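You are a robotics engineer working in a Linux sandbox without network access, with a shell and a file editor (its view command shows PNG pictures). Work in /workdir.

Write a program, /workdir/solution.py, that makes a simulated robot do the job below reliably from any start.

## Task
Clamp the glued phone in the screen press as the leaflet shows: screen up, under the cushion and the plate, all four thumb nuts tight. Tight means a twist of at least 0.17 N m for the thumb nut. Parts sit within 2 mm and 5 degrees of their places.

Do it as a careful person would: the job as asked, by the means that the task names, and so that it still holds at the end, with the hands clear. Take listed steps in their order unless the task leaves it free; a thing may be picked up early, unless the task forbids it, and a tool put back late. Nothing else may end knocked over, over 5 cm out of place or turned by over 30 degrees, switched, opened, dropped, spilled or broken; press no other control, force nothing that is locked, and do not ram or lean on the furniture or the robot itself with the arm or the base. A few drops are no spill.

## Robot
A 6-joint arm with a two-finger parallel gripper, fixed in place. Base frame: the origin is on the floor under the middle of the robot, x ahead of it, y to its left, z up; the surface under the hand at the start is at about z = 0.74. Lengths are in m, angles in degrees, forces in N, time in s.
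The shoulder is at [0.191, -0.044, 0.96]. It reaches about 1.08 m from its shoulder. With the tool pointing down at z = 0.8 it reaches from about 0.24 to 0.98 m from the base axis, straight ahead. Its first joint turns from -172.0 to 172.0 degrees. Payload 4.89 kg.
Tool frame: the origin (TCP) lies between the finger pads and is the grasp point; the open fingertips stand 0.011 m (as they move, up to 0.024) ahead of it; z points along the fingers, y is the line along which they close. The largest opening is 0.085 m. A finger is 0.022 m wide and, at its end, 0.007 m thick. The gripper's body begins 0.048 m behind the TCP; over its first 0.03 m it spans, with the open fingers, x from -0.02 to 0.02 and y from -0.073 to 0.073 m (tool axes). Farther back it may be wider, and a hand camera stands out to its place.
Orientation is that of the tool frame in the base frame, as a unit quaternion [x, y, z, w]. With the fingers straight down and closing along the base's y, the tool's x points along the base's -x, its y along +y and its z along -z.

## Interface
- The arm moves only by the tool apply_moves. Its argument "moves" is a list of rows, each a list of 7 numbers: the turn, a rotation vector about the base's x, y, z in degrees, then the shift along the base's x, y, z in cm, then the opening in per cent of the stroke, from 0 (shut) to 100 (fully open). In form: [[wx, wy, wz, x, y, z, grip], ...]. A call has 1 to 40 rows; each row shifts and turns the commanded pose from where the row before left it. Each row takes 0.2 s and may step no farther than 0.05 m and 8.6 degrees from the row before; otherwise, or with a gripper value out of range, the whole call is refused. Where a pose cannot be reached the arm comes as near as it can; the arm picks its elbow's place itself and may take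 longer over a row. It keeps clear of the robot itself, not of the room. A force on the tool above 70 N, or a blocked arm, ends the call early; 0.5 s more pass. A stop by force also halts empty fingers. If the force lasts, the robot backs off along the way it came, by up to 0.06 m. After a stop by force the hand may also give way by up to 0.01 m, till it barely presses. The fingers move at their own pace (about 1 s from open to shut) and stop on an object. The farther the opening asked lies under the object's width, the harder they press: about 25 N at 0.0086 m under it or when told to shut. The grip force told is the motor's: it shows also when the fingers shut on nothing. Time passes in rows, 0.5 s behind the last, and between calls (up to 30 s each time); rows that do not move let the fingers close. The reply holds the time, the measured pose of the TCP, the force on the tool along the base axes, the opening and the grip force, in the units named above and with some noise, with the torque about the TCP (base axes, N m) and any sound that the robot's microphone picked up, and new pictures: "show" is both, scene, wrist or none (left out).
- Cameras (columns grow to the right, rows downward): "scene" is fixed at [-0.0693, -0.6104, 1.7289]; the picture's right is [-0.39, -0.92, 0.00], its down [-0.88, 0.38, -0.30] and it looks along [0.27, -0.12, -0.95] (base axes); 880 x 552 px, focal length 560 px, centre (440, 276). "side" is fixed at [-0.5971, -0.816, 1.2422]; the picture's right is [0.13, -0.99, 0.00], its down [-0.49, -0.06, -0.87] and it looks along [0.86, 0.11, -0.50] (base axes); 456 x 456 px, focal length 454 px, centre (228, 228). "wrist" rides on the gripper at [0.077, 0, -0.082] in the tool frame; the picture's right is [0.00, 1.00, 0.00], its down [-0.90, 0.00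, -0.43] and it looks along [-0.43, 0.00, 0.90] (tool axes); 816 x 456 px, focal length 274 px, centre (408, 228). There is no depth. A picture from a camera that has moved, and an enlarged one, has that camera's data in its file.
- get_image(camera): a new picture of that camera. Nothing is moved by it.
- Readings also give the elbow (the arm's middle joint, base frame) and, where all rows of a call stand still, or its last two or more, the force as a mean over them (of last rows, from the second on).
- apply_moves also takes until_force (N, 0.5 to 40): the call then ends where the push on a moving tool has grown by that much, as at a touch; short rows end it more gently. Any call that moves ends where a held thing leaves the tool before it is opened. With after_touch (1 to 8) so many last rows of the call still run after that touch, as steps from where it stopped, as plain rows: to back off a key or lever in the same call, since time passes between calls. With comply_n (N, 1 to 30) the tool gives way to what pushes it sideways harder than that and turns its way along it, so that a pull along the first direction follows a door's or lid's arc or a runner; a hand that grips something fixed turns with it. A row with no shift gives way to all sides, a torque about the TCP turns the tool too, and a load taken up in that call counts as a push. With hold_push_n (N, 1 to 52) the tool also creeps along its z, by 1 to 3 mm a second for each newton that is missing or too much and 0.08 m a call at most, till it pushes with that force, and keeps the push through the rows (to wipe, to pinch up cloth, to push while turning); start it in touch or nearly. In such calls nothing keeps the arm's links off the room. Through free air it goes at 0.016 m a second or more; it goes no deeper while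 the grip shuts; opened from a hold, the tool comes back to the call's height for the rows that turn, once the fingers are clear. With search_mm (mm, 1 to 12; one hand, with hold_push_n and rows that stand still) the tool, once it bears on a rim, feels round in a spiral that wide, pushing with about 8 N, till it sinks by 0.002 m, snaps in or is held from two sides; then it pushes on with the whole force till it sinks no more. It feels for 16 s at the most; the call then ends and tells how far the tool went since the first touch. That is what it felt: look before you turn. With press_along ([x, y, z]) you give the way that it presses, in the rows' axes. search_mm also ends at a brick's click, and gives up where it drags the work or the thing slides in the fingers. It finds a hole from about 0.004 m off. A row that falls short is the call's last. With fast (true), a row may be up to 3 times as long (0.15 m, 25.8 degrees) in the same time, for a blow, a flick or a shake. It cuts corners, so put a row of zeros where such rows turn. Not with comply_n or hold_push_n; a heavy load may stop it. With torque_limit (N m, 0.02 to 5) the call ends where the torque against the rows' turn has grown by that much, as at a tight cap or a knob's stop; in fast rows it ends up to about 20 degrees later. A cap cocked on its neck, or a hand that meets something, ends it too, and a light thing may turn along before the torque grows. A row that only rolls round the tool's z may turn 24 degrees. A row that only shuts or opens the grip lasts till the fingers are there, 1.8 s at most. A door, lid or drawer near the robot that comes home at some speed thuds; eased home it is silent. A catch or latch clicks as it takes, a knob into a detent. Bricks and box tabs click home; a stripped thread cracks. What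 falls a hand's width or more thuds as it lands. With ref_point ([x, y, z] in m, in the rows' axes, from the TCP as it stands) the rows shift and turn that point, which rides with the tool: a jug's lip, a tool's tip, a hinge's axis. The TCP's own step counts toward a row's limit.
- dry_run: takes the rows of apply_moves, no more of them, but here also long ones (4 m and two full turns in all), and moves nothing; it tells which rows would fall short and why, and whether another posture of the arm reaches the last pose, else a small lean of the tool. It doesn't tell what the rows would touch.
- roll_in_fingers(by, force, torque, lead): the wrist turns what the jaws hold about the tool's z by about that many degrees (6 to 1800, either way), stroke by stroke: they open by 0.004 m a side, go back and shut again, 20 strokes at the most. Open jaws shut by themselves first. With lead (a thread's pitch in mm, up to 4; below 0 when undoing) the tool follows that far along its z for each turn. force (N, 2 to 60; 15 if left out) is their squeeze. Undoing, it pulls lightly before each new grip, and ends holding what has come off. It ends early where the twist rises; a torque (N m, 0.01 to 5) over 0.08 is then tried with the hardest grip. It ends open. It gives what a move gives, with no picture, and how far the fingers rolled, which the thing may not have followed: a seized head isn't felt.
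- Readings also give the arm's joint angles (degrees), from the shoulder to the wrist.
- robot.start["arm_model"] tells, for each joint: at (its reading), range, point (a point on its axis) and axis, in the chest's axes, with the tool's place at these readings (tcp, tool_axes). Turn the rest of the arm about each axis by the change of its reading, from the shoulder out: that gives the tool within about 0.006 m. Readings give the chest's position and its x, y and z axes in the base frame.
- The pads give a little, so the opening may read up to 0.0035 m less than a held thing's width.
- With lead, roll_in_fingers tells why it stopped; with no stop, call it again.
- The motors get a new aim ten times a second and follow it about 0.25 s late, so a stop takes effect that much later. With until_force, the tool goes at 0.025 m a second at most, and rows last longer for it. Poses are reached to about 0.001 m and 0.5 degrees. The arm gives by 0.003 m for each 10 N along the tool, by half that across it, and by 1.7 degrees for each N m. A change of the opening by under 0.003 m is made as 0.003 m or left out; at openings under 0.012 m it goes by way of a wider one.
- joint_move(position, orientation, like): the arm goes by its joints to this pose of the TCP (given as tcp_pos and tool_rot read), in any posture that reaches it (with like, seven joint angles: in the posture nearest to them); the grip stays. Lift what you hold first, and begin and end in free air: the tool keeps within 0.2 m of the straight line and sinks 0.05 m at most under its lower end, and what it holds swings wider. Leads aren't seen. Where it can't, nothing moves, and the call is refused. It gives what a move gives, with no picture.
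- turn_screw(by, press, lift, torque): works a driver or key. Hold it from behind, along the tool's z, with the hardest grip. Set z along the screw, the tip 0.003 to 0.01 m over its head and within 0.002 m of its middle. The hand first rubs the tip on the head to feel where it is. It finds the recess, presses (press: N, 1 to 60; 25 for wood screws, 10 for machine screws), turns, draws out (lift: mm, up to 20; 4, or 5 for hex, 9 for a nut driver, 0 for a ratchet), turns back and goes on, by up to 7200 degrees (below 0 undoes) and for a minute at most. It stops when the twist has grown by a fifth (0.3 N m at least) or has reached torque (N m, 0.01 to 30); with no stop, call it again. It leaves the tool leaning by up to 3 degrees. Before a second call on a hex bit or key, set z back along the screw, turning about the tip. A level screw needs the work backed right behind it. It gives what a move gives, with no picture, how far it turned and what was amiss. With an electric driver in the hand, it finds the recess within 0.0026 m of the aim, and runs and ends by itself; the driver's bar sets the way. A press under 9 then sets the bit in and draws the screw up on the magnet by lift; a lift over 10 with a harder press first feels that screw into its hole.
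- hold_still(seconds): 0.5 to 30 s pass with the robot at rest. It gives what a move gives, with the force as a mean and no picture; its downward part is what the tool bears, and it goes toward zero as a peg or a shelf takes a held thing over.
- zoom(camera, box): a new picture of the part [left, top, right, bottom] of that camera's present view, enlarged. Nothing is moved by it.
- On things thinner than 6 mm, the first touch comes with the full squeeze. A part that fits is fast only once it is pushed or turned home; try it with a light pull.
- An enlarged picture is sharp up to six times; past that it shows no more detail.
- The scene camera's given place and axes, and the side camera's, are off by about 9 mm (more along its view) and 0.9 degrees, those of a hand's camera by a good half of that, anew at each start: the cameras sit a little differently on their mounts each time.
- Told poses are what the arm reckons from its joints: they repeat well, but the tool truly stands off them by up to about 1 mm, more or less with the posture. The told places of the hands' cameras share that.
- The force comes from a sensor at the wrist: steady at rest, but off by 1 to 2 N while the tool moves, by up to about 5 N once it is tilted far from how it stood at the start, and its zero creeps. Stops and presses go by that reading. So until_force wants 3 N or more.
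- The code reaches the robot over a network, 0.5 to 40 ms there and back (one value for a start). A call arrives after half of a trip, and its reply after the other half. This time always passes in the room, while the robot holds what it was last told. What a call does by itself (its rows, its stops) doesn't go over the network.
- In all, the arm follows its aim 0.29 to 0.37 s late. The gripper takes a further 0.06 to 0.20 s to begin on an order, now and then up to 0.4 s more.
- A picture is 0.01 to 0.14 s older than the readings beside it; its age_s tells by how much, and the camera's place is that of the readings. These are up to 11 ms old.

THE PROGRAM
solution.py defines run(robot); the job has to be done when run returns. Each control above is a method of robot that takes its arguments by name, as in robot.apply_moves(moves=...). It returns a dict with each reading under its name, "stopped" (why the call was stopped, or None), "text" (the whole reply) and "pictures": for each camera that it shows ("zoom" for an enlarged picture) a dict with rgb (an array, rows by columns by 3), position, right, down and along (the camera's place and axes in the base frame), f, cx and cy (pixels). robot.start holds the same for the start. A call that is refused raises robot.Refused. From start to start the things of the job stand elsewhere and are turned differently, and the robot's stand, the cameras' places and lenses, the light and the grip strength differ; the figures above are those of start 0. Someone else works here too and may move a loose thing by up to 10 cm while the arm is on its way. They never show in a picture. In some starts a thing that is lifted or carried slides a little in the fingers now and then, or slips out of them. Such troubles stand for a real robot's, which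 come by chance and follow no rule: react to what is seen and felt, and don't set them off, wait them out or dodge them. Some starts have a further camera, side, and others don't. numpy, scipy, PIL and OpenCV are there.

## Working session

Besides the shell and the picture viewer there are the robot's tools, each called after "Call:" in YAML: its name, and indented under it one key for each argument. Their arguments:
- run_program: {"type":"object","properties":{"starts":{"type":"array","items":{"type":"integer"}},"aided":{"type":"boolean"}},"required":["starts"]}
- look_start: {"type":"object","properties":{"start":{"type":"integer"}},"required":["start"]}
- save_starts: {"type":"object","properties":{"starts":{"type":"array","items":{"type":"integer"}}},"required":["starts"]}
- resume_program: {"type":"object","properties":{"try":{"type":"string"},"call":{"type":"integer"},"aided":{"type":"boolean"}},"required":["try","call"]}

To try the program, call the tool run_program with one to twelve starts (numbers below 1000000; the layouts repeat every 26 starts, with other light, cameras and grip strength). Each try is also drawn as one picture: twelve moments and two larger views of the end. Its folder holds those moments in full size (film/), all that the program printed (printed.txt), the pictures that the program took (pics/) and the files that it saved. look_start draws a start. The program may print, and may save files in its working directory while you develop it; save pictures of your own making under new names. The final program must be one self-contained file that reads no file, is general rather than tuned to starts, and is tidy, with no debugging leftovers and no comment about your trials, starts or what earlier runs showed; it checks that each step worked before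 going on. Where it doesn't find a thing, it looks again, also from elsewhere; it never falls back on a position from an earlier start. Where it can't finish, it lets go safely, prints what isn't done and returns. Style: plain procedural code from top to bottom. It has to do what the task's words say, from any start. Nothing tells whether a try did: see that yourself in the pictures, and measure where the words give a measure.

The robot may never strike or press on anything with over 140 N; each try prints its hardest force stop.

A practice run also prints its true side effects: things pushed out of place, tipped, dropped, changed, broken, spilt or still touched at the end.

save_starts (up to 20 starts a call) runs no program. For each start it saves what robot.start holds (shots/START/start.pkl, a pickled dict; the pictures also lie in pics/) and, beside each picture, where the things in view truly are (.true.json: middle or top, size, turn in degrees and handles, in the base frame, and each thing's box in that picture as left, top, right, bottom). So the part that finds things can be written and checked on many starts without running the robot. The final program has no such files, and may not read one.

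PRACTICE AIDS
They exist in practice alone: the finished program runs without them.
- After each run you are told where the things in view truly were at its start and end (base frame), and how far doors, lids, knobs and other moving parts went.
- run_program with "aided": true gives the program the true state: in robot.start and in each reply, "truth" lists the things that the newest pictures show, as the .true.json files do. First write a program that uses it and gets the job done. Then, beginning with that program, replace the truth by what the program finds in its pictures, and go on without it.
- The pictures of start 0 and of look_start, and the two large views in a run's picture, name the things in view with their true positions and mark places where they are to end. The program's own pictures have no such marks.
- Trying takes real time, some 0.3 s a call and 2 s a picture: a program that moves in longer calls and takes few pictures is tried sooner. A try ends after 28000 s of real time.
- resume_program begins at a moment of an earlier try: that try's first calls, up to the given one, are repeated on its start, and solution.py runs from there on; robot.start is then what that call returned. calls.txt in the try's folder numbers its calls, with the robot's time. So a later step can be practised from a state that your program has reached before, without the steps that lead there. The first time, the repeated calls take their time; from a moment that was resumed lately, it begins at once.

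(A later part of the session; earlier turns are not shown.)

View /workdir/v/a.jpg

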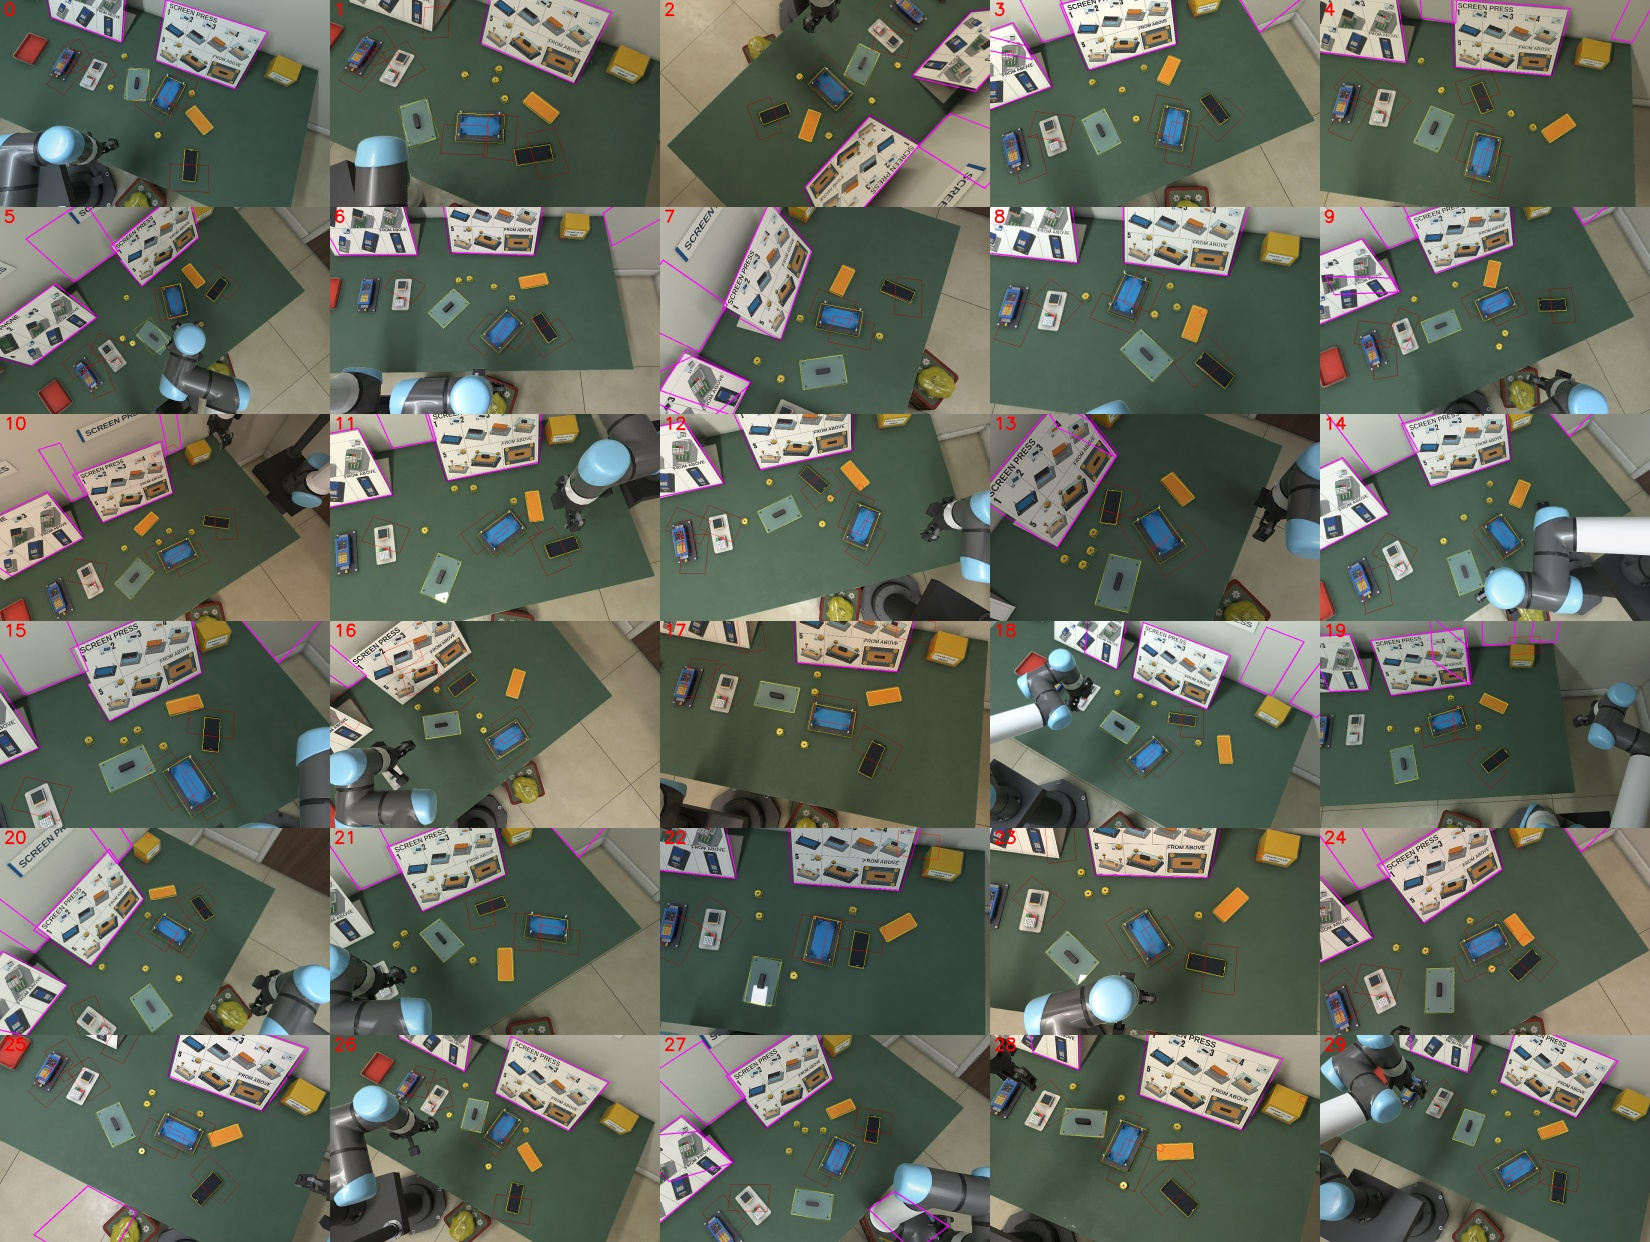

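```bash
cd /workdir && ls && cat src/p1.py
```

```text
ba.py
ba2.py
cs.py
devlib.py
e1.py
e2.py
e3.py
e4.py
e5.py
pics
q6.pkl
r2.py
rect.py
runs
shots
solution.py
src
start0
survey.py
survey.txt
survey2.py
t1.py
v
"""Clamp the glued phone in the screen press.

Phone, cushion and plate go into the press in the leaflet's order. The four
thumb nuts are then run down their studs and tightened crosswise.

Lengths are in metres and angles in degrees. A pose is a pair (position, axes);
a part's position is the middle of its underside, its x axis its long side.
"""
import cv2
import numpy as np
from scipy.ndimage import gaussian_filter1d, map_coordinates
from scipy.spatial.transform import Rotation

# ------------------------------------------------------------------ the parts

UP = np.array([0.0, 0.0, 1.0])
STUDS = [(0.0724, 0.0442), (-0.0724, -0.0442), (0.0724, -0.0442), (-0.0724, 0.0442)]
STUD_TOP = 0.053
PITCH = 0.001
# Half length, half width and height.
SIZE = {"base": (0.09, 0.056, 0.053), "phone": (0.068, 0.0295, 0.010),
        "cushion": (0.068, 0.0295, 0.009), "plate": (0.086, 0.056, 0.032),
        "nut": (0.0125, 0.0125, 0.015)}
# Height of each part's underside over the bench, once it is in the press.
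SEAT = {"phone": 0.0168, "cushion": 0.0268, "plate": 0.0358, "nut": 0.0438}
NUT_ON_TIP = 0.0495
# Width between the pads, and the fingertips' height over the part's underside.
GRIP_WIDTH = {"phone": 0.059, "cushion": 0.058, "plate": 0.018, "nut": 0.025}
GRIP_HEIGHT = {"phone": 0.0012, "cushion": 0.0012, "plate": 0.011, "nut": 0.0035}
# The leaflets stand on boards that lean backwards.
BOARD_LENGTH, BOARD_LEAN = 0.306, 30.0

SNUG, TIGHT = 0.07, 0.25    # N m; the job asks for 0.17 at least

# ------------------------------------------------------------------ the robot

STROKE = 0.0853
UPPER_ARM, FOREARM, WRIST_SIDE, WRIST_LINK, HAND = 0.425, 0.392, 0.134, 0.1, 0.242
ROLL_LIMIT = 160.0          # working range of the last joint
TRAVEL = 0.105              # the TCP's height over the bench between places

state = {}


# ------------------------------------------------------------------- geometry

def direction(angle):
    return np.array([np.cos(np.radians(angle)), np.sin(np.radians(angle)), 0.0])


def bearing(vector):
    return np.degrees(np.arctan2(vector[1], vector[0]))


def wrap(angle):
    return (angle + 180.0) % 360.0 - 180.0


def turned(vector):
    """The matrix of a rotation vector in degrees."""
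    return Rotation.from_rotvec(vector, degrees=True).as_matrix()


def rotation_between(start, end):
    return Rotation.from_matrix(end @ start.T).as_rotvec(degrees=True)


def tipping(start, end):
    """The smallest rotation vector that takes one unit vector to another."""
    axis = np.cross(start, end)
    size = np.linalg.norm(axis)
    return axis / max(size, 1e-9) * np.degrees(np.arctan2(size, start @ end))


def tilt_of(pose):
    return np.linalg.norm(tipping(UP, pose[1][:, 2]))


def compose(outer, inner):
    return outer[0] + outer[1] @ inner[0], outer[1] @ inner[1]


def invert(pose):
    return -pose[1].T @ pose[0], pose[1].T


def shifted(pose, shift):
    return pose[0] + shift, pose[1]


def nudged(pose, change):
    """The pose moved in its own axes by three lengths and three angles (radians)."""
    return compose(pose, (change[:3], Rotation.from_rotvec(change[3:6]).as_matrix()))


def at_height(point, height):
    return np.array([point[0], point[1], state["bench"] + height])


def lying(point, yaw, height=0.0):
    return at_height(point, height), turned(UP * yaw)


def apart(a, b):
    """Distance seen from above."""
    return np.hypot(a[0] - b[0], a[1] - b[1])


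def tool_axes(heading, lean=0.0):
    """Fingers down, the camera's side towards heading; lean tips the fingers that way."""
    x = direction(heading)
    return np.stack([x, np.cross(-UP, x), -UP], 1) @ turned([0.0, lean, 0.0])


def finger_length(opening):
    """How far the fingertips stand ahead of the TCP."""
    return np.interp(opening, [0.025, 0.0384, 0.0584, 0.0724, STROKE],
                     [0.0241, 0.0228, 0.0197, 0.0158, 0.0109])


def stud_place(index, height=0.0):
    return compose(state["base"], (np.array([*STUDS[index], height]), np.eye(3)))[0]


# -------------------------------------------------------- reach and clearance

def arm_for(pose):
    """First joint, last joint, stretch (shoulder to wrist) and balls that cover the arm."""
    position, axes = pose
    hub = state["hub"]
    wrist = position - HAND * axes[:, 2]
    swing = bearing(wrist - hub) - np.degrees(np.arcsin(min(1.0, WRIST_SIDE / apart(wrist, hub))))
    side = direction(swing + 90)
    link = np.cross(axes[:, 2], side)
    link /= np.linalg.norm(link)
    roll = np.degrees(np.arctan2(link @ axes[:, 1], -link @ axes[:, 0]))
    forearm_end = wrist - WRIST_LINK * link - WRIST_SIDE * side
    span = forearm_end - hub
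    stretch = np.linalg.norm(span)
    along = min(UPPER_ARM, (stretch ** 2 + UPPER_ARM ** 2 - FOREARM ** 2) / (2 * stretch))
    elbow = hub + (along * span + np.sqrt(UPPER_ARM ** 2 - along ** 2) * np.cross(span, side)) / stretch
    balls = [(wrist, 0.062), (wrist - WRIST_LINK * link, 0.062), (forearm_end, 0.062), (elbow, 0.07)]
    balls += [(forearm_end + share * (elbow - forearm_end), 0.05) for share in (0.15, 0.3, 0.45, 0.6, 0.8)]
    for x, y, z, radius in ((0, 0, -0.16, 0.048), (0, 0, -0.09, 0.055), (0.077, 0, -0.082, 0.022),
                            (0, 0.055, -0.045, 0.022), (0, -0.055, -0.045, 0.022), (0, 0, 0, 0.02)):
        balls.append((position + axes @ [x, y, z], radius))
    return swing, roll, stretch, balls


def board_distance(points):
    """Distance of points from the nearest leaflet board; what is under a board counts as in it."""
    nearest = np.full(len(points), 1.0)
    for foot, along, length, facing in state["boards"]:
        slope = UP * np.cos(np.radians(BOARD_LEAN)) - facing * np.sin(np.radians(BOARD_LEAN))
        normal = facing * np.cos(np.radians(BOARD_LEAN)) + UP * np.sin(np.radians(BOARD_LEAN))
        u, v, w = ((points - foot) @ axis for axis in (along, slope, normal))
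        outside = [u - np.clip(u, 0, length), v - np.clip(v, 0, BOARD_LENGTH), np.maximum(w, 0)]
        nearest = np.minimum(nearest, np.linalg.norm(outside, axis=0))
    return nearest


def clearance(pose):
    centres, radii = zip(*arm_for(pose)[3])
    return np.min(board_distance(np.array(centres)) - radii)


def workable(pose, stretch_limit=0.808):
    _, roll, stretch, _ = arm_for(pose)
    return abs(roll) < 171 and 0.2 < stretch < stretch_limit and clearance(pose) > 0.012


def effort(pose):
    """A cost for choosing among poses: little roll from here, much room from the boards."""
    roll = abs(arm_for(pose)[1] - arm_for(tool_pose())[1])
    return roll / 360 + 40 * max(0.0, 0.04 - clearance(pose))
```

```bash
cd /workdir && cat src/p2.py
```

```text
# ------------------------------------------------------------------- pictures

def picture_from(data):
    axes = np.stack([data["right"], data["down"], data["along"]], 1).astype(float)
    return {"rgb": data["rgb"].astype(np.float32), "f": data["f"],
            "centre": np.array([data["cx"], data["cy"]]),
            "pose": (np.array(data["position"], float), Rotation.from_matrix(axes).as_matrix())}


def scene_picture():
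    picture = picture_from(state["robot"].get_image(camera="scene")["pictures"]["scene"])
    picture["pose"] = shifted(picture["pose"], state["scene_error"])
    picture["arm"] = arm_for(tool_pose())[3]
    return picture


def wrist_picture(points=None):
    """A picture from the hand, enlarged so that it just holds the points if any are given."""
    lens = dict(state["lens"], pose=nudged(compose(tool_pose(), state["mount"]), state["mount_error"]))
    size = lens["centre"] * 2
    if points is None:
        data = state["robot"].get_image(camera="wrist")["pictures"]["wrist"]
    else:
        pixels = np.clip(project(lens, np.array(points))[0], 0, size)
        half = size * np.clip(np.max((np.ptp(pixels, axis=0) + 24) / size), 1 / 5, 1) / 2
        middle = np.clip((pixels.min(0) + pixels.max(0)) / 2, half, size - half)
        box = [int(round(value)) for value in (*(middle - half), *(middle + half))]
        data = state["robot"].zoom(camera="wrist", box=box)["pictures"]["zoom"]
    picture = picture_from(data)
    picture["tool"] = compose(picture["pose"], invert(state["mount"]))
    picture["opening"] = state["reading"]["gripper_width"]
    picture["pose"] = nudged(picture["pose"], state["mount_error"])
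    return picture


def corners(kind, pose):
    x, y, z = SIZE[kind]
    return [pose[0] + pose[1] @ [i * x, j * y, k * z] for i in (-1, 1) for j in (-1, 1) for k in (0, 1)]


def project(picture, points):
    """Pixel places and depths of points."""
    local = (points - picture["pose"][0]) @ picture["pose"][1]
    depth = np.maximum(local[..., 2], 1e-3)
    return picture["centre"] + picture["f"] * local[..., :2] / depth[..., None], depth


def in_view(picture, points):
    """Which points lie in the picture and are not hidden by the robot or by what it holds."""
    pixels, _ = project(picture, points)
    seen = np.all((pixels > 3) & (pixels < np.array(picture["rgb"].shape[1::-1]) - 3), -1)
    eye = picture["pose"][0]
    rays = points - eye
    for centre, radius in picture.get("arm", []):
        seen &= np.linalg.norm(np.cross(rays, centre - eye), axis=-1) > \
            (radius + 0.025) * np.linalg.norm(rays, axis=-1)
    if "tool" in picture:
        position, axes = picture["tool"]
        start, way = (eye - position) @ axes, rays @ axes
        gap, tip = picture["opening"] / 2, finger_length(picture["opening"])
        for x in (0.011, 0.0, -0.011):
            share = (x - start[0]) / np.minimum(way[..., 0], -1e-6)
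            y, z = np.abs(start[1] + share * way[..., 1]), start[2] + share * way[..., 2]
            outer = gap + np.interp(z, [-0.04, -0.015, 0.008, tip], [0.075, 0.035, 0.016, 0.010])
            finger = (z < tip + 0.002) & (y > gap - 0.0005) & (y < outer)
            seen &= (share > 1) | ~(finger | (z < -0.036))
    if "held" in picture:
        kind, (position, axes) = picture["held"]
        start, way = (eye - position) @ axes, rays @ axes
        for z in (0.0, 0.01):
            spot = start[:2] + way[..., :2] * ((z - start[2]) / way[..., 2:])
            seen &= np.any(np.abs(spot) > np.array(SIZE[kind][:2]) + 0.002, -1)
    return seen


# ----------------------------------------------------- finding parts by colour

def ramp(value, zero, one):
    return np.clip((value - zero) / (one - zero), 0, 1).astype(np.float32)


def colour_layers(picture):
    """How well each pixel fits each material. Colours are taken relative to the green bench."""
    if "layers" not in picture:
        level = np.log(cv2.GaussianBlur(picture["rgb"], (0, 0), 1.0) + 12)
        red, blue, light = level[..., 0] - level[..., 1], level[..., 2] - level[..., 1], level[..., 1]
        bench = (red + blue < -0.2) & (red < -0.05) & (blue < -0.06) & (blue > -0.4) & (light > np.log(50))
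        if not bench.any():
            bench[:] = True
        red, blue, light = (part - np.median(part[bench]) for part in (red, blue, light))

        def near(r, b, full, none):
            return ramp(np.hypot(red - r, blue - b), none, full)

        grey = ramp(red + blue, 0.14, 0.22) * near(0.17, 0.21, 0.25, 0.35)
        white = near(0.2, 0.16, 0.09, 0.13) * ramp(light, -0.25, -0.1)
        picture["layers"] = {
            "bench": near(0.0, -0.005, 0.06, 0.10) * ramp(light, -1.3, -1.0),
            "glass": np.maximum(near(0.03, 0.125, 0.06, 0.10) * ramp(light, -0.7, -0.5), 0.8 * white),
            "white": white,
            "dark": grey * ramp(light, -0.15, -0.35),
            "blue": near(-0.54, 0.52, 0.3, 0.45),
            "orange": near(0.68, -0.72, 0.22, 0.32),
            "brass": near(0.37, -0.62, 0.22, 0.32),
            "tinted": ramp(red - blue, 0.04, 0.10) * ramp(red, 0.12, 0.2)}
    return picture["layers"]


def top_view(picture, middle, half, cell, height):
    """Grid points on a level plane, which of them are seen, and a function that maps a layer on them."""
    steps = np.arange(-half, half + cell / 2, cell)
    x, y = np.meshgrid(middle[0] + steps, middle[1] + steps)
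    points = np.stack([x, y, np.full_like(x, state["bench"] + height)], -1)
    pixels = np.clip(project(picture, points)[0] - 0.5, -9, 9999).astype(np.float32)
    eye = picture["pose"][0]
    seen = in_view(picture, points) & (np.hypot(x - eye[0], y - eye[1]) < 1.5 * (eye[2] - points[..., 2]))
    return points, seen, lambda layer: cv2.remap(layer, pixels, None, cv2.INTER_LINEAR) * seen


def pattern_for(kind, layers):
    """A part's look from above: the height to view it at, and bands (layer, inner, outer half size)."""
    def around(own):
        return np.maximum(layers["bench"], 0.62 * (1 - np.maximum(own, layers["white"])))

    if kind == "nut":
        return 0.011, [(layers["brass"], (0.003, 0.003), (0.0115, 0.0115)),
                       (around(np.maximum(layers["brass"], layers["orange"])), (0.017, 0.017), (0.026, 0.026))]
    if kind == "plate":
        return 0.02, [(layers["dark"], (0, 0), (0.028, 0.009)),
                      (np.maximum(layers["glass"], 0.6 * (1 - layers["dark"])), (0.033, 0.014), (0.07, 0.042))]
    if kind == "base":
        core = layers[("blue", "dark", "orange", "tinted")[min(len(state["done"]), 3)]]
        return 0.02, [(np.minimum(1.2 * core, 1), (0, 0), (0.066, 0.028)),
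                      (1 - layers["bench"], (0.074, 0.036), (0.088, 0.054)),
                      (around(layers["dark"]), (0.096, 0.062), (0.11, 0.076))]
    own = layers["dark" if kind == "phone" else "orange"]
    return 0.007, [(own, (0, 0), (0.067, 0.0285)), (around(own), (0.071, 0.033), (0.082, 0.044))]


def sightings(picture, kind, middle, half):
    """Places near middle where the picture shows such a part, as (score, pose), the best first."""
    cell = 0.002 if half < 0.3 else 0.003
    height, bands = pattern_for(kind, colour_layers(picture))
    points, seen, mapped = top_view(picture, middle, half + SIZE[kind][0], cell, height)
    views = [mapped(layer) for layer, _, _ in bands]
    reach = int(np.hypot(*bands[-1][2]) / cell) + 1
    x, y = np.meshgrid(*[np.arange(-reach, reach + 1) * cell] * 2)
    best, best_yaw = np.zeros(seen.shape, np.float32), np.zeros(seen.shape)
    for yaw in [0] if kind == "nut" else range(0, 180, 5):
        c, s, _ = direction(yaw)
        u, v = (np.hypot(x, y),) * 2 if kind == "nut" else (np.abs(c * x + s * y), np.abs(c * y - s * x))
        score = 1.0
        for view, (_, inner, outer) in zip(views, bands):
            band = (u < outer[0]) & (v < outer[1]) & ((u >= inner[0]) | (v >= inner[1]))
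            kernel = (band / band.sum()).astype(np.float32)
            mean, share = (cv2.filter2D(image, -1, kernel, borderType=cv2.BORDER_CONSTANT)
                           for image in (view, seen.astype(np.float32)))
            score = score * mean / np.maximum(share, 0.75)
        best_yaw[score > best] = yaw
        best = np.maximum(best, score)
    found = []
    while best.max() > 0.42 and len(found) < 12:
        peak = np.unravel_index(best.argmax(), best.shape)
        if on_open_bench(points[peak]):
            found.append((best[peak], lying(points[peak], best_yaw[peak])))
        best[apart(points.transpose(2, 0, 1), points[peak]) < 1.5 * SIZE[kind][0]] = 0
    return found


def on_open_bench(point):
    """Within the bench's outline and not where a leaflet's drawings appear."""
    for foot, along, length, facing in state["boards"]:
        behind, offset = (foot - point) @ facing, (point - foot) @ along
        if behind > 0.005 and -0.3 * behind < offset < length + 0.3 * behind:
            return False
    return cv2.pointPolygonTest(state["outline"], (float(point[0]), float(point[1])), False) > 0


def scene_middle(picture):
    eye, axes = picture["pose"]
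    return eye + axes[:, 2] * (state["bench"] - eye[2]) / axes[2, 2]


def survey_bench(picture):
    """Notes the bench's outline and the foot lines of the leaflet boards."""
    cell, middle, layers = 0.004, scene_middle(picture), colour_layers(picture)
    points, _, mapped = top_view(picture, middle, 0.8, cell, 0.0)
    bench = cv2.morphologyEx((mapped(layers["bench"]) > 0.5).astype(np.uint8), cv2.MORPH_OPEN, np.ones((5, 5)))
    _, labels, stats, _ = cv2.connectedComponentsWithStats(bench)
    bench = (stats[labels, cv2.CC_STAT_AREA] * cell ** 2 > 0.02) & (bench > 0)
    if not bench.any():
        raise RuntimeError("the scene camera doesn't show the bench")
    state["outline"] = cv2.convexHull(points[bench][:, :2].astype(np.float32))
    white = cv2.morphologyEx((mapped(layers["white"]) > 0.5).astype(np.uint8), cv2.MORPH_CLOSE, np.ones((5, 5)))
    border = (white > cv2.erode(white, np.ones((3, 3)))) & (cv2.dilate(bench.astype(np.uint8), np.ones((9, 9))) > 0)
    left, state["boards"] = points[border], []
    while len(left) > 25:
        # The longest unbroken straight run among the border points that are left.
        run = []
        for angle in range(180):
            along, across = left @ direction(angle), left @ direction(angle + 90)
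            counts, levels = np.histogram(across, np.arange(across.min(), across.max() + 3 * cell, cell))
            line = np.flatnonzero(np.abs(across - levels[np.argmax(counts[1:] + counts[:-1]) + 1]) < 1.3 * cell)
            line = line[np.argsort(along[line])]
            piece = max(np.split(line, np.flatnonzero(np.diff(along[line]) > 0.06) + 1), key=len)
            if len(piece) > len(run):
                run, run_angle = piece, angle
        if len(run) < 22:
            break
        foot, along, facing = left[run[0]], direction(run_angle), direction(run_angle + 90)
        length = (left[run[-1]] - foot) @ along
        facing *= np.sign((middle - foot) @ facing)
        foot = foot + facing * np.mean((left[run] - foot) @ facing)
        u, v = np.meshgrid(np.linspace(0.1, 0.9, 20) * length, np.linspace(0.01, 0.16, 16))
        face = (foot + u[..., None] * along - v[..., None] * facing - points[0, 0]) / cell
        paper = map_coordinates(white, [face[..., 1], face[..., 0]], order=0)
        if paper[:8].mean() > 0.4 and paper[8:].mean() > 0.2:
            state["boards"].append((foot - 0.01 * along, along, length + 0.02, facing))
        left = np.delete(left, run, 0)


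def note_clutter(picture):
    """Updates the map of what covers the bench."""
    _, seen, mapped = top_view(picture, state["middle"], 0.7, 0.005, 0.0)
    state["clutter"][seen] = mapped(1 - colour_layers(picture)["bench"])[seen]


def clutter_at(points):
    cells = (np.asarray(points)[..., :2] - state["middle"][:2] + 0.7) / 0.005
    return ramp(map_coordinates(state["clutter"], [cells[..., 1], cells[..., 0]], order=1, cval=1.0), 0.4, 0.8)


# ------------------------------------------------------ fitting parts by edges

DARK, BLUE, ORANGE, BRASS = (0, -1, 0), (-0.7, 0, 0.7), (0.7, -0.35, -0.35), (0.7, 0, -0.7)
GLASS, STEEL, NOT_BLUE = (0, -0.5, 1.3), (1, 0, -0.3), (0.3, -0.3, -0.7)


def rim(half_x, half_y, radius, low, top, colour, middle=(0, 0), keep=None, gap=0.003):
    """Samples round a rounded block, one a row: x, y, outward normal, low and top height, and
    the colour weights that fall on leaving the block. A low of nan leaves out the near side."""
    rows = []
    for quarter in range(4):
        out, along = direction(90 * quarter)[:2], direction(90 * quarter + 90)[:2]
        depth, length = (half_x, half_y) if quarter % 2 == 0 else (half_y, half_x)
        for offset in np.arange(-(length - radius) + gap / 2, length - radius, gap):
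            rows.append([*(depth * out + offset * along), *out])
        count = int(np.pi / 2 * radius / gap)
        for angle in (np.arange(count) + 0.5) * 90 / max(count, 1):
            normal = direction(90 * quarter + angle)[:2]
            rows.append([*((depth - radius) * out + (length - radius) * along + radius * normal), *normal])
    return np.array([[x + middle[0], y + middle[1], nx, ny, low, top, *colour]
                     for x, y, nx, ny in rows if keep is None or keep(x, y)])


def stud_rim(middle=(0, 0), gap=0.002):
    return rim(0.003, 0.003, 0.003, np.nan, STUD_TOP - 0.002, STEEL, middle, gap=gap)


SLAB = rim(0.09, 0.056, 0.006, 0.0, 0.012, DARK)
HANDLE = rim(0.028, 0.009, 0.004, 0.008, 0.032, DARK, gap=0.002)
EDGES = {
    "base": np.vstack([SLAB, rim(0.0742, 0.0351, 0.002, 0.012, 0.0165, BLUE,
                                 keep=lambda x, y: abs(x) < 0.04 or abs(y) < 0.007)]),
    "phone": rim(0.0678, 0.0293, 0.006, 0.001, 0.0095, DARK),
    "cushion": rim(0.0678, 0.0293, 0.006, 0.0005, 0.0088, ORANGE),
    "plate": HANDLE,
    "nut": np.vstack([rim(0.0032, 0.0032, 0.0032, 0.015, 0.015, DARK, gap=0.0008),
                      rim(0.012, 0.012, 0.012, np.nan, 0.0147, BRASS, gap=0.0015)])}
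PLATE_WHOLE = np.vstack([HANDLE, rim(0.086, 0.056, 0.001, np.nan, 0.008, GLASS, gap=0.004)])
PHONE_IN_NEST = rim(0.0678, 0.0293, 0.006, 0.001, 0.0095, NOT_BLUE)
CUSHION_UNDER_PLATE = rim(0.0678, 0.0293, 0.006, np.nan, SEAT["plate"], ORANGE)

# How far a fit may stray along and about the part's axes (metres and radians).
ON_BENCH = np.array([0.02, 0.02, 1e-5, 1e-5, 1e-5, 0.2])
ANYWHERE = np.array([0.02, 0.02, 0.02, 0.15, 0.15, 0.2])
IN_HAND = np.array([0.006, 0.001, 0.002, 0.01, 0.1, 0.02])


def mark_edges(picture, edges, pose, reach):
    """Looks across each visible edge sample, up to reach, for the step in colour.
    Gives the samples (part's axes), the pixels found, the way across and which were found."""
    eye = compose(invert(pose), picture["pose"])[0]
    near_side = np.sum((eye[:2] - edges[:, :2]) * edges[:, 2:4], 1) > 0
    samples = np.column_stack([edges[:, :2], np.where(near_side, edges[:, 4], edges[:, 5])])
    use = np.isfinite(samples[:, 2])
    use[use] = in_view(picture, pose[0] + samples[use] @ pose[1].T)
    edges, samples = edges[use], samples[use]
    if len(samples) < 6:
        return samples, samples[:, :2], samples[:, :2], np.zeros(len(samples), bool)
    points = pose[0] + samples @ pose[1].T
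    pixels, depth = project(picture, points)
    along = project(picture, points + 1e-4 * (edges[:, [3, 2]] * [-1, 1]) @ pose[1][:, :2].T)[0] - pixels
    along /= np.linalg.norm(along, axis=1, keepdims=True)
    across = along[:, ::-1] * [-1, 1]
    span = np.maximum(reach * picture["f"] / depth, 1.5)
    steps = np.arange(-np.ceil(span.max()) - 4, np.ceil(span.max()) + 4.1, 0.5)
    grid = pixels[:, None, None] + steps[None, :, None, None] * across[:, None, None] + \
        np.arange(-2, 3)[None, None, :, None] * along[:, None, None]
    colours = cv2.remap(picture["rgb"], (grid.reshape(len(grid), -1, 2) - 0.5).astype(np.float32), None,
                        cv2.INTER_LINEAR, borderMode=cv2.BORDER_REPLICATE)
    profile = np.einsum("nswc,nc->ns", colours.reshape(len(grid), len(steps), 5, 3), edges[:, 6:]) / 5
    fall = -2 * gaussian_filter1d(profile, 2.0, axis=1, order=1)
    peaks = (fall >= np.roll(fall, 1, 1)) & (fall > np.roll(fall, -1, 1)) & (np.abs(steps) <= span[:, None])
    rating = np.where(peaks & (fall > 1.8), np.sqrt(np.abs(fall)) * (1 - 0.5 * (steps / span[:, None]) ** 2), 0)
    rows, best = np.arange(len(rating)), np.clip(rating.argmax(1), 1, len(steps) - 2)
    before, top, after = (fall[rows, best + k] for k in (-1, 0, 1))
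    offset = steps[best] + 0.25 * np.clip((after - before) / np.maximum(2 * top - before - after, 1e-6), -1, 1)
    return samples, pixels + offset[:, None] * across, across, rating.max(1) > 0


def edge_misfit(picture, pose, marks):
    """How far, in metres, each edge that was found lies from where the pose puts it."""
    samples, pixels, across, found = marks
    expected, depth = project(picture, pose[0] + samples[found] @ pose[1].T)
    return np.sum((expected - pixels[found]) * across[found], 1) * depth / picture["f"]


def solve(misfit, values, slack, scale, trust=30):
    """Robust least squares. The values keep near zero within slack; the misfits count as trust readings."""
    for _ in range(5):
        errors = misfit(values)
        slopes = np.stack([(misfit(values + 1e-6 * unit) - errors) / 1e-6 for unit in np.eye(len(values))], 1)
        weights = trust / max(len(errors), 1) / 0.0003 ** 2 / (1 + (errors / scale) ** 2) ** 2
        values = values - np.linalg.solve(slopes.T * weights @ slopes + np.diag(slack ** -2),
                                          slopes.T * weights @ errors + values / slack ** 2)
    return values


def fit(picture, edges, guess, slack, reach):
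    """Fits the edges to the picture from a guess that is right to within reach.
    Gives the pose and the share of the visible edge samples that agree with it."""
    change = np.zeros(6)
    while True:
        marks = mark_edges(picture, edges, nudged(guess, change), reach)
        if marks[3].sum() < 6:
            return guess, 0.0
        change = solve(lambda values: edge_misfit(picture, nudged(guess, values), marks), change, slack, reach / 2)
        if reach < 0.001:
            break
        reach *= 0.6
    pose = nudged(guess, change)
    grain = np.linalg.norm(pose[0] - picture["pose"][0]) / picture["f"]
    return pose, np.sum(np.abs(edge_misfit(picture, pose, marks)) < 0.0003 + 0.4 * grain) / len(marks[3])
```

```bash
cd /workdir && cat devlib.py && cat t1.py && cat e5.py
```

```text
import numpy as np, cv2, pickle, time
from scipy.spatial.transform import Rotation as Rot

def down(yaw, lean=0.0):
    """Tool pointing down, camera side (tool x) towards the heading yaw."""
    c, s = np.cos(np.radians(yaw)), np.sin(np.radians(yaw))
    R = np.array([[c, s, 0], [s, -c, 0], [0, 0, -1.0]])
    return R @ Rot.from_euler('y', lean, degrees=True).as_matrix()

class Arm:
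    def __init__(s, robot):
        s.r = robot; s.last = robot.start; s.grip = 100
    def pose(s):
        return np.array(s.last['tcp_pos']), Rot.from_quat(s.last['tool_rot']).as_matrix()
    def rows(s, rows, **kw):
        s.last = s.r.apply_moves(moves=[[float(v) for v in r] for r in rows], **kw); return s.last
    def goto(s, p, R=None, grip=None, step=0.045, **kw):
        p0, R0 = s.pose()
        if R is None: R = R0
        if grip is not None: s.grip = grip
        w = Rot.from_matrix(R @ R0.T).as_rotvec(degrees=True); d = np.array(p) - p0
        n = int(max(1, np.ceil(np.linalg.norm(w) / 8), np.ceil(np.linalg.norm(d) / step)))
        return s.rows([[*(w / n), *(100 * d / n), s.grip]] * n, **kw)
def brief(r):
    return ' | '.join(l for l in r['text'].split('\n') if not l.startswith(('chest', 'elbow')))
def keep(name, pic):
    cv2.imwrite(name + '.png', pic['rgb'][..., ::-1])
    pickle.dump({k: v for k, v in pic.items() if k != 'rgb'}, open(name + '.pkl', 'wb'))
def proj(pic, P):
    d = np.atleast_2d(P) - pic['position']
    z = d @ pic['along']
    return np.stack([pic['cx'] + pic['f'] * (d @ pic['right']) / z, pic['cy'] + pic['f'] * (d @ pic['down']) / z], -1)
def truth(r):
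    T = {}
    for t in r['truth']: T.setdefault(t['name'], []).append(t)
    return T
def zoomat(robot, a, name, P, k, cam='wrist'):
    p, R = a.pose()
    pic = dict(position=p + R @ [0.077, 0, -0.082], right=R[:, 1], down=R @ [-.9026, 0, -.4306], along=R @ [-.4306, 0, .9026], f=273.8, cx=408, cy=228)
    u, v = proj(pic, P)[0]
    w, h = 408 / k, 228 / k
    u = np.clip(u, w, 816 - w); v = np.clip(v, h, 456 - h)
    z = robot.zoom(camera='wrist', box=[int(u - w), int(v - h), int(u + w), int(v + h)])['pictures']['zoom']
    z['tcp'] = p; z['R'] = R
    keep(name, z); return z
def hd(y): return np.array([np.cos(np.radians(y)), np.sin(np.radians(y)), 0])
_log = open('log.txt', 'w')
def log(*a): print(*a, file=_log, flush=True)
def brief(r):
    skip = ('chest', 'elbow', 'joint', 'tool_rot')
    return ' | '.join(l for l in r['text'].split('\n') if not l.startswith(skip))
def still(a, n=2, **kw): return a.rows([[0]*6+[a.grip]]*n, **kw)
def grip(a, w):
    a.grip = float(np.clip(w / .0853 * 100, 0, 100)); return a.rows([[0]*6+[a.grip]])
def touch(a, depth, f=4, step=.001):
    n = int(depth / step); return a.rows([[0,0,0,0,0,-step*100,a.grip]]*n, until_force=f)
def tr(r, name): return [(t['centre'], t['yaw'], t['tilt']) for t in r['truth'] if t['name'] == name]
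import pickle,json,sys,time
exec(open('src/p1.py').read()+open('src/p2.py').read())
names={'press base':'base','glued phone':'phone','press cushion':'cushion','press plate':'plate','thumb nut':'nut'}
L=[]
for i in map(int,sys.argv[1:]):
    s=pickle.load(open(f'shots/{i}/start.pkl','rb'))
    state.update(bench=.74,hub=np.array([.06,0,.96]),done=[],boards=[])
    pic=picture_from(s['pictures']['scene']); tp=(np.array(s['tcp_pos']),Rotation.from_quat(s['tool_rot']).as_matrix())
    pic['arm']=arm_for(tp)[3]
    t0=time.time(); survey_bench(pic); t1=time.time()
    T=[(names[t['name']],t['centre'],t['yaw']) for t in json.load(open(f'shots/{i}/pics/000_scene.true.json'))['things'] if t['name'] in names]
    im=s['pictures']['scene']['rgb'][...,::-1].copy(); out=[]
    for k in SIZE:
        F=sightings(pic,k,scene_middle(pic),.5); o=k[:3]+':'
        for sc,p in F:
            m=[t for t in T if t[0]==k and apart(t[1],p[0])<.04]
            o+=f' {sc:.2f}'+(f'/{(bearing(p[1][:,0])-m[0][2]+90)%180-90:.0f}' if m and k!='nut' else '' if m else '!FALSE')
            u=project(pic,np.array(corners(k,p))[[0,2,6,4]])[0].astype(np.int32); cv2.polylines(im,[u],True,(0,255,255) if m else (0,0,255),1)
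        n=sum(1 for t in T if t[0]==k and not any(apart(t[1],p[0])<.04 for _,p in F))
        out.append(o+(f' MISS{n}' if n else ''))
    for foot,al,l,fa in state['boards']:
        sl=(UP*.866-fa*.5)*.306
        u=project(pic,np.array([foot,foot+al*l,foot+al*l+sl,foot+sl]))[0].astype(np.int32); cv2.polylines(im,[u],True,(255,0,255),2)
    print(i,len(state['boards']),' '.join(out),f'{t1-t0:.1f}s {time.time()-t1:.1f}s')
    b=colour_layers(pic)['bench']; im[b>.5]=im[b>.5]*.6
    cv2.putText(im,str(i),(10,40),0,1.5,(0,0,255),3); L.append(cv2.resize(im,(330,207),interpolation=cv2.INTER_AREA))
while len(L)%5: L.append(L[0]*0)
cv2.imwrite('v/a.jpg',np.vstack([np.hstack(L[i:i+5]) for i in range(0,len(L),5)]))
def j7(a): return a.last['joint angles'][6]
def turn(a, deg, lead=0, **kw):
    n = int(np.ceil(abs(deg) / 23.5))
    return a.rows([[0, 0, -deg / n, 0, 0, -lead * deg / 3600 / n, a.grip]] * n, **kw)
def state(robot):
    z = robot.get_image(camera='scene')
    return [(t['name'][6:], t['centre'], t['yaw'], t['tilt']) for t in z['truth'] if t['name'] in ('thumb nut', 'press plate', 'press base', 'press cushion') and t['centre'][2] > .76]
def run(robot):
    a = Arm(robot); a.grip = 45
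    B = np.array([.4353, -.475, .74]); by = -42.2 + 180
    SS = [B + hd(by) * .0724 * i + hd(by + 90) * .0442 * j for i, j in ((1, 1), (-1, -1), (1, -1), (-1, 1))]
    for S, c in zip(SS, ([.5921, -.5236], [.6532, -.4372], [.6972, -.3152], [.6882, -.2622])):
        a.goto(a.pose()[0] * [1, 1, 0] + [0, 0, .86])
        a.goto([*c, .86], down(by), grip=45); a.goto([*c, .775]); a.goto([*c, .7675]); still(a)
        grip(a, 0)
        a.goto([*c, .85]); a.goto([*S[:2], .85]); turn(a, -160 - j7(a)); a.goto([*S[:2], .826]); still(a); a.goto([*S[:2], .825])
        r = touch(a, .015); log('touch', brief(r))
        r = a.rows([[0]*6+[a.grip]]*4, hold_push_n=8, search_mm=3); log('search', brief(r))
        log(state(robot))
        for k in range(5):
            r = turn(a, 160 - j7(a), 1, torque_limit=.1); log('turn', brief(r), j7(a))
            grip(a, .034); turn(a, -160 - j7(a)); r = grip(a, .02); log('   grip', brief(r))
        grip(a, .036)
        log(state(robot))
    for torque in (.05, .12, .25, .25):
        for S in SS:
            a.goto(a.pose()[0] * [1, 1, 0] + [0, 0, .84], grip=43); a.goto([*S[:2], .84]); turn(a, -90 - j7(a)); a.goto([*S[:2], .8125]); still(a); a.goto([*S[:2], .8125])
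            r = a.last = robot.roll_in_fingers(by=330, force=15, torque=torque, lead=1); log('roll', torque, brief(r), j7(a))
        log(state(robot))
    a.goto(a.pose()[0] + [0, 0, .06]); still(a); zoomat(robot, a, 'end', B + [0, 0, .05], 1.5)
```

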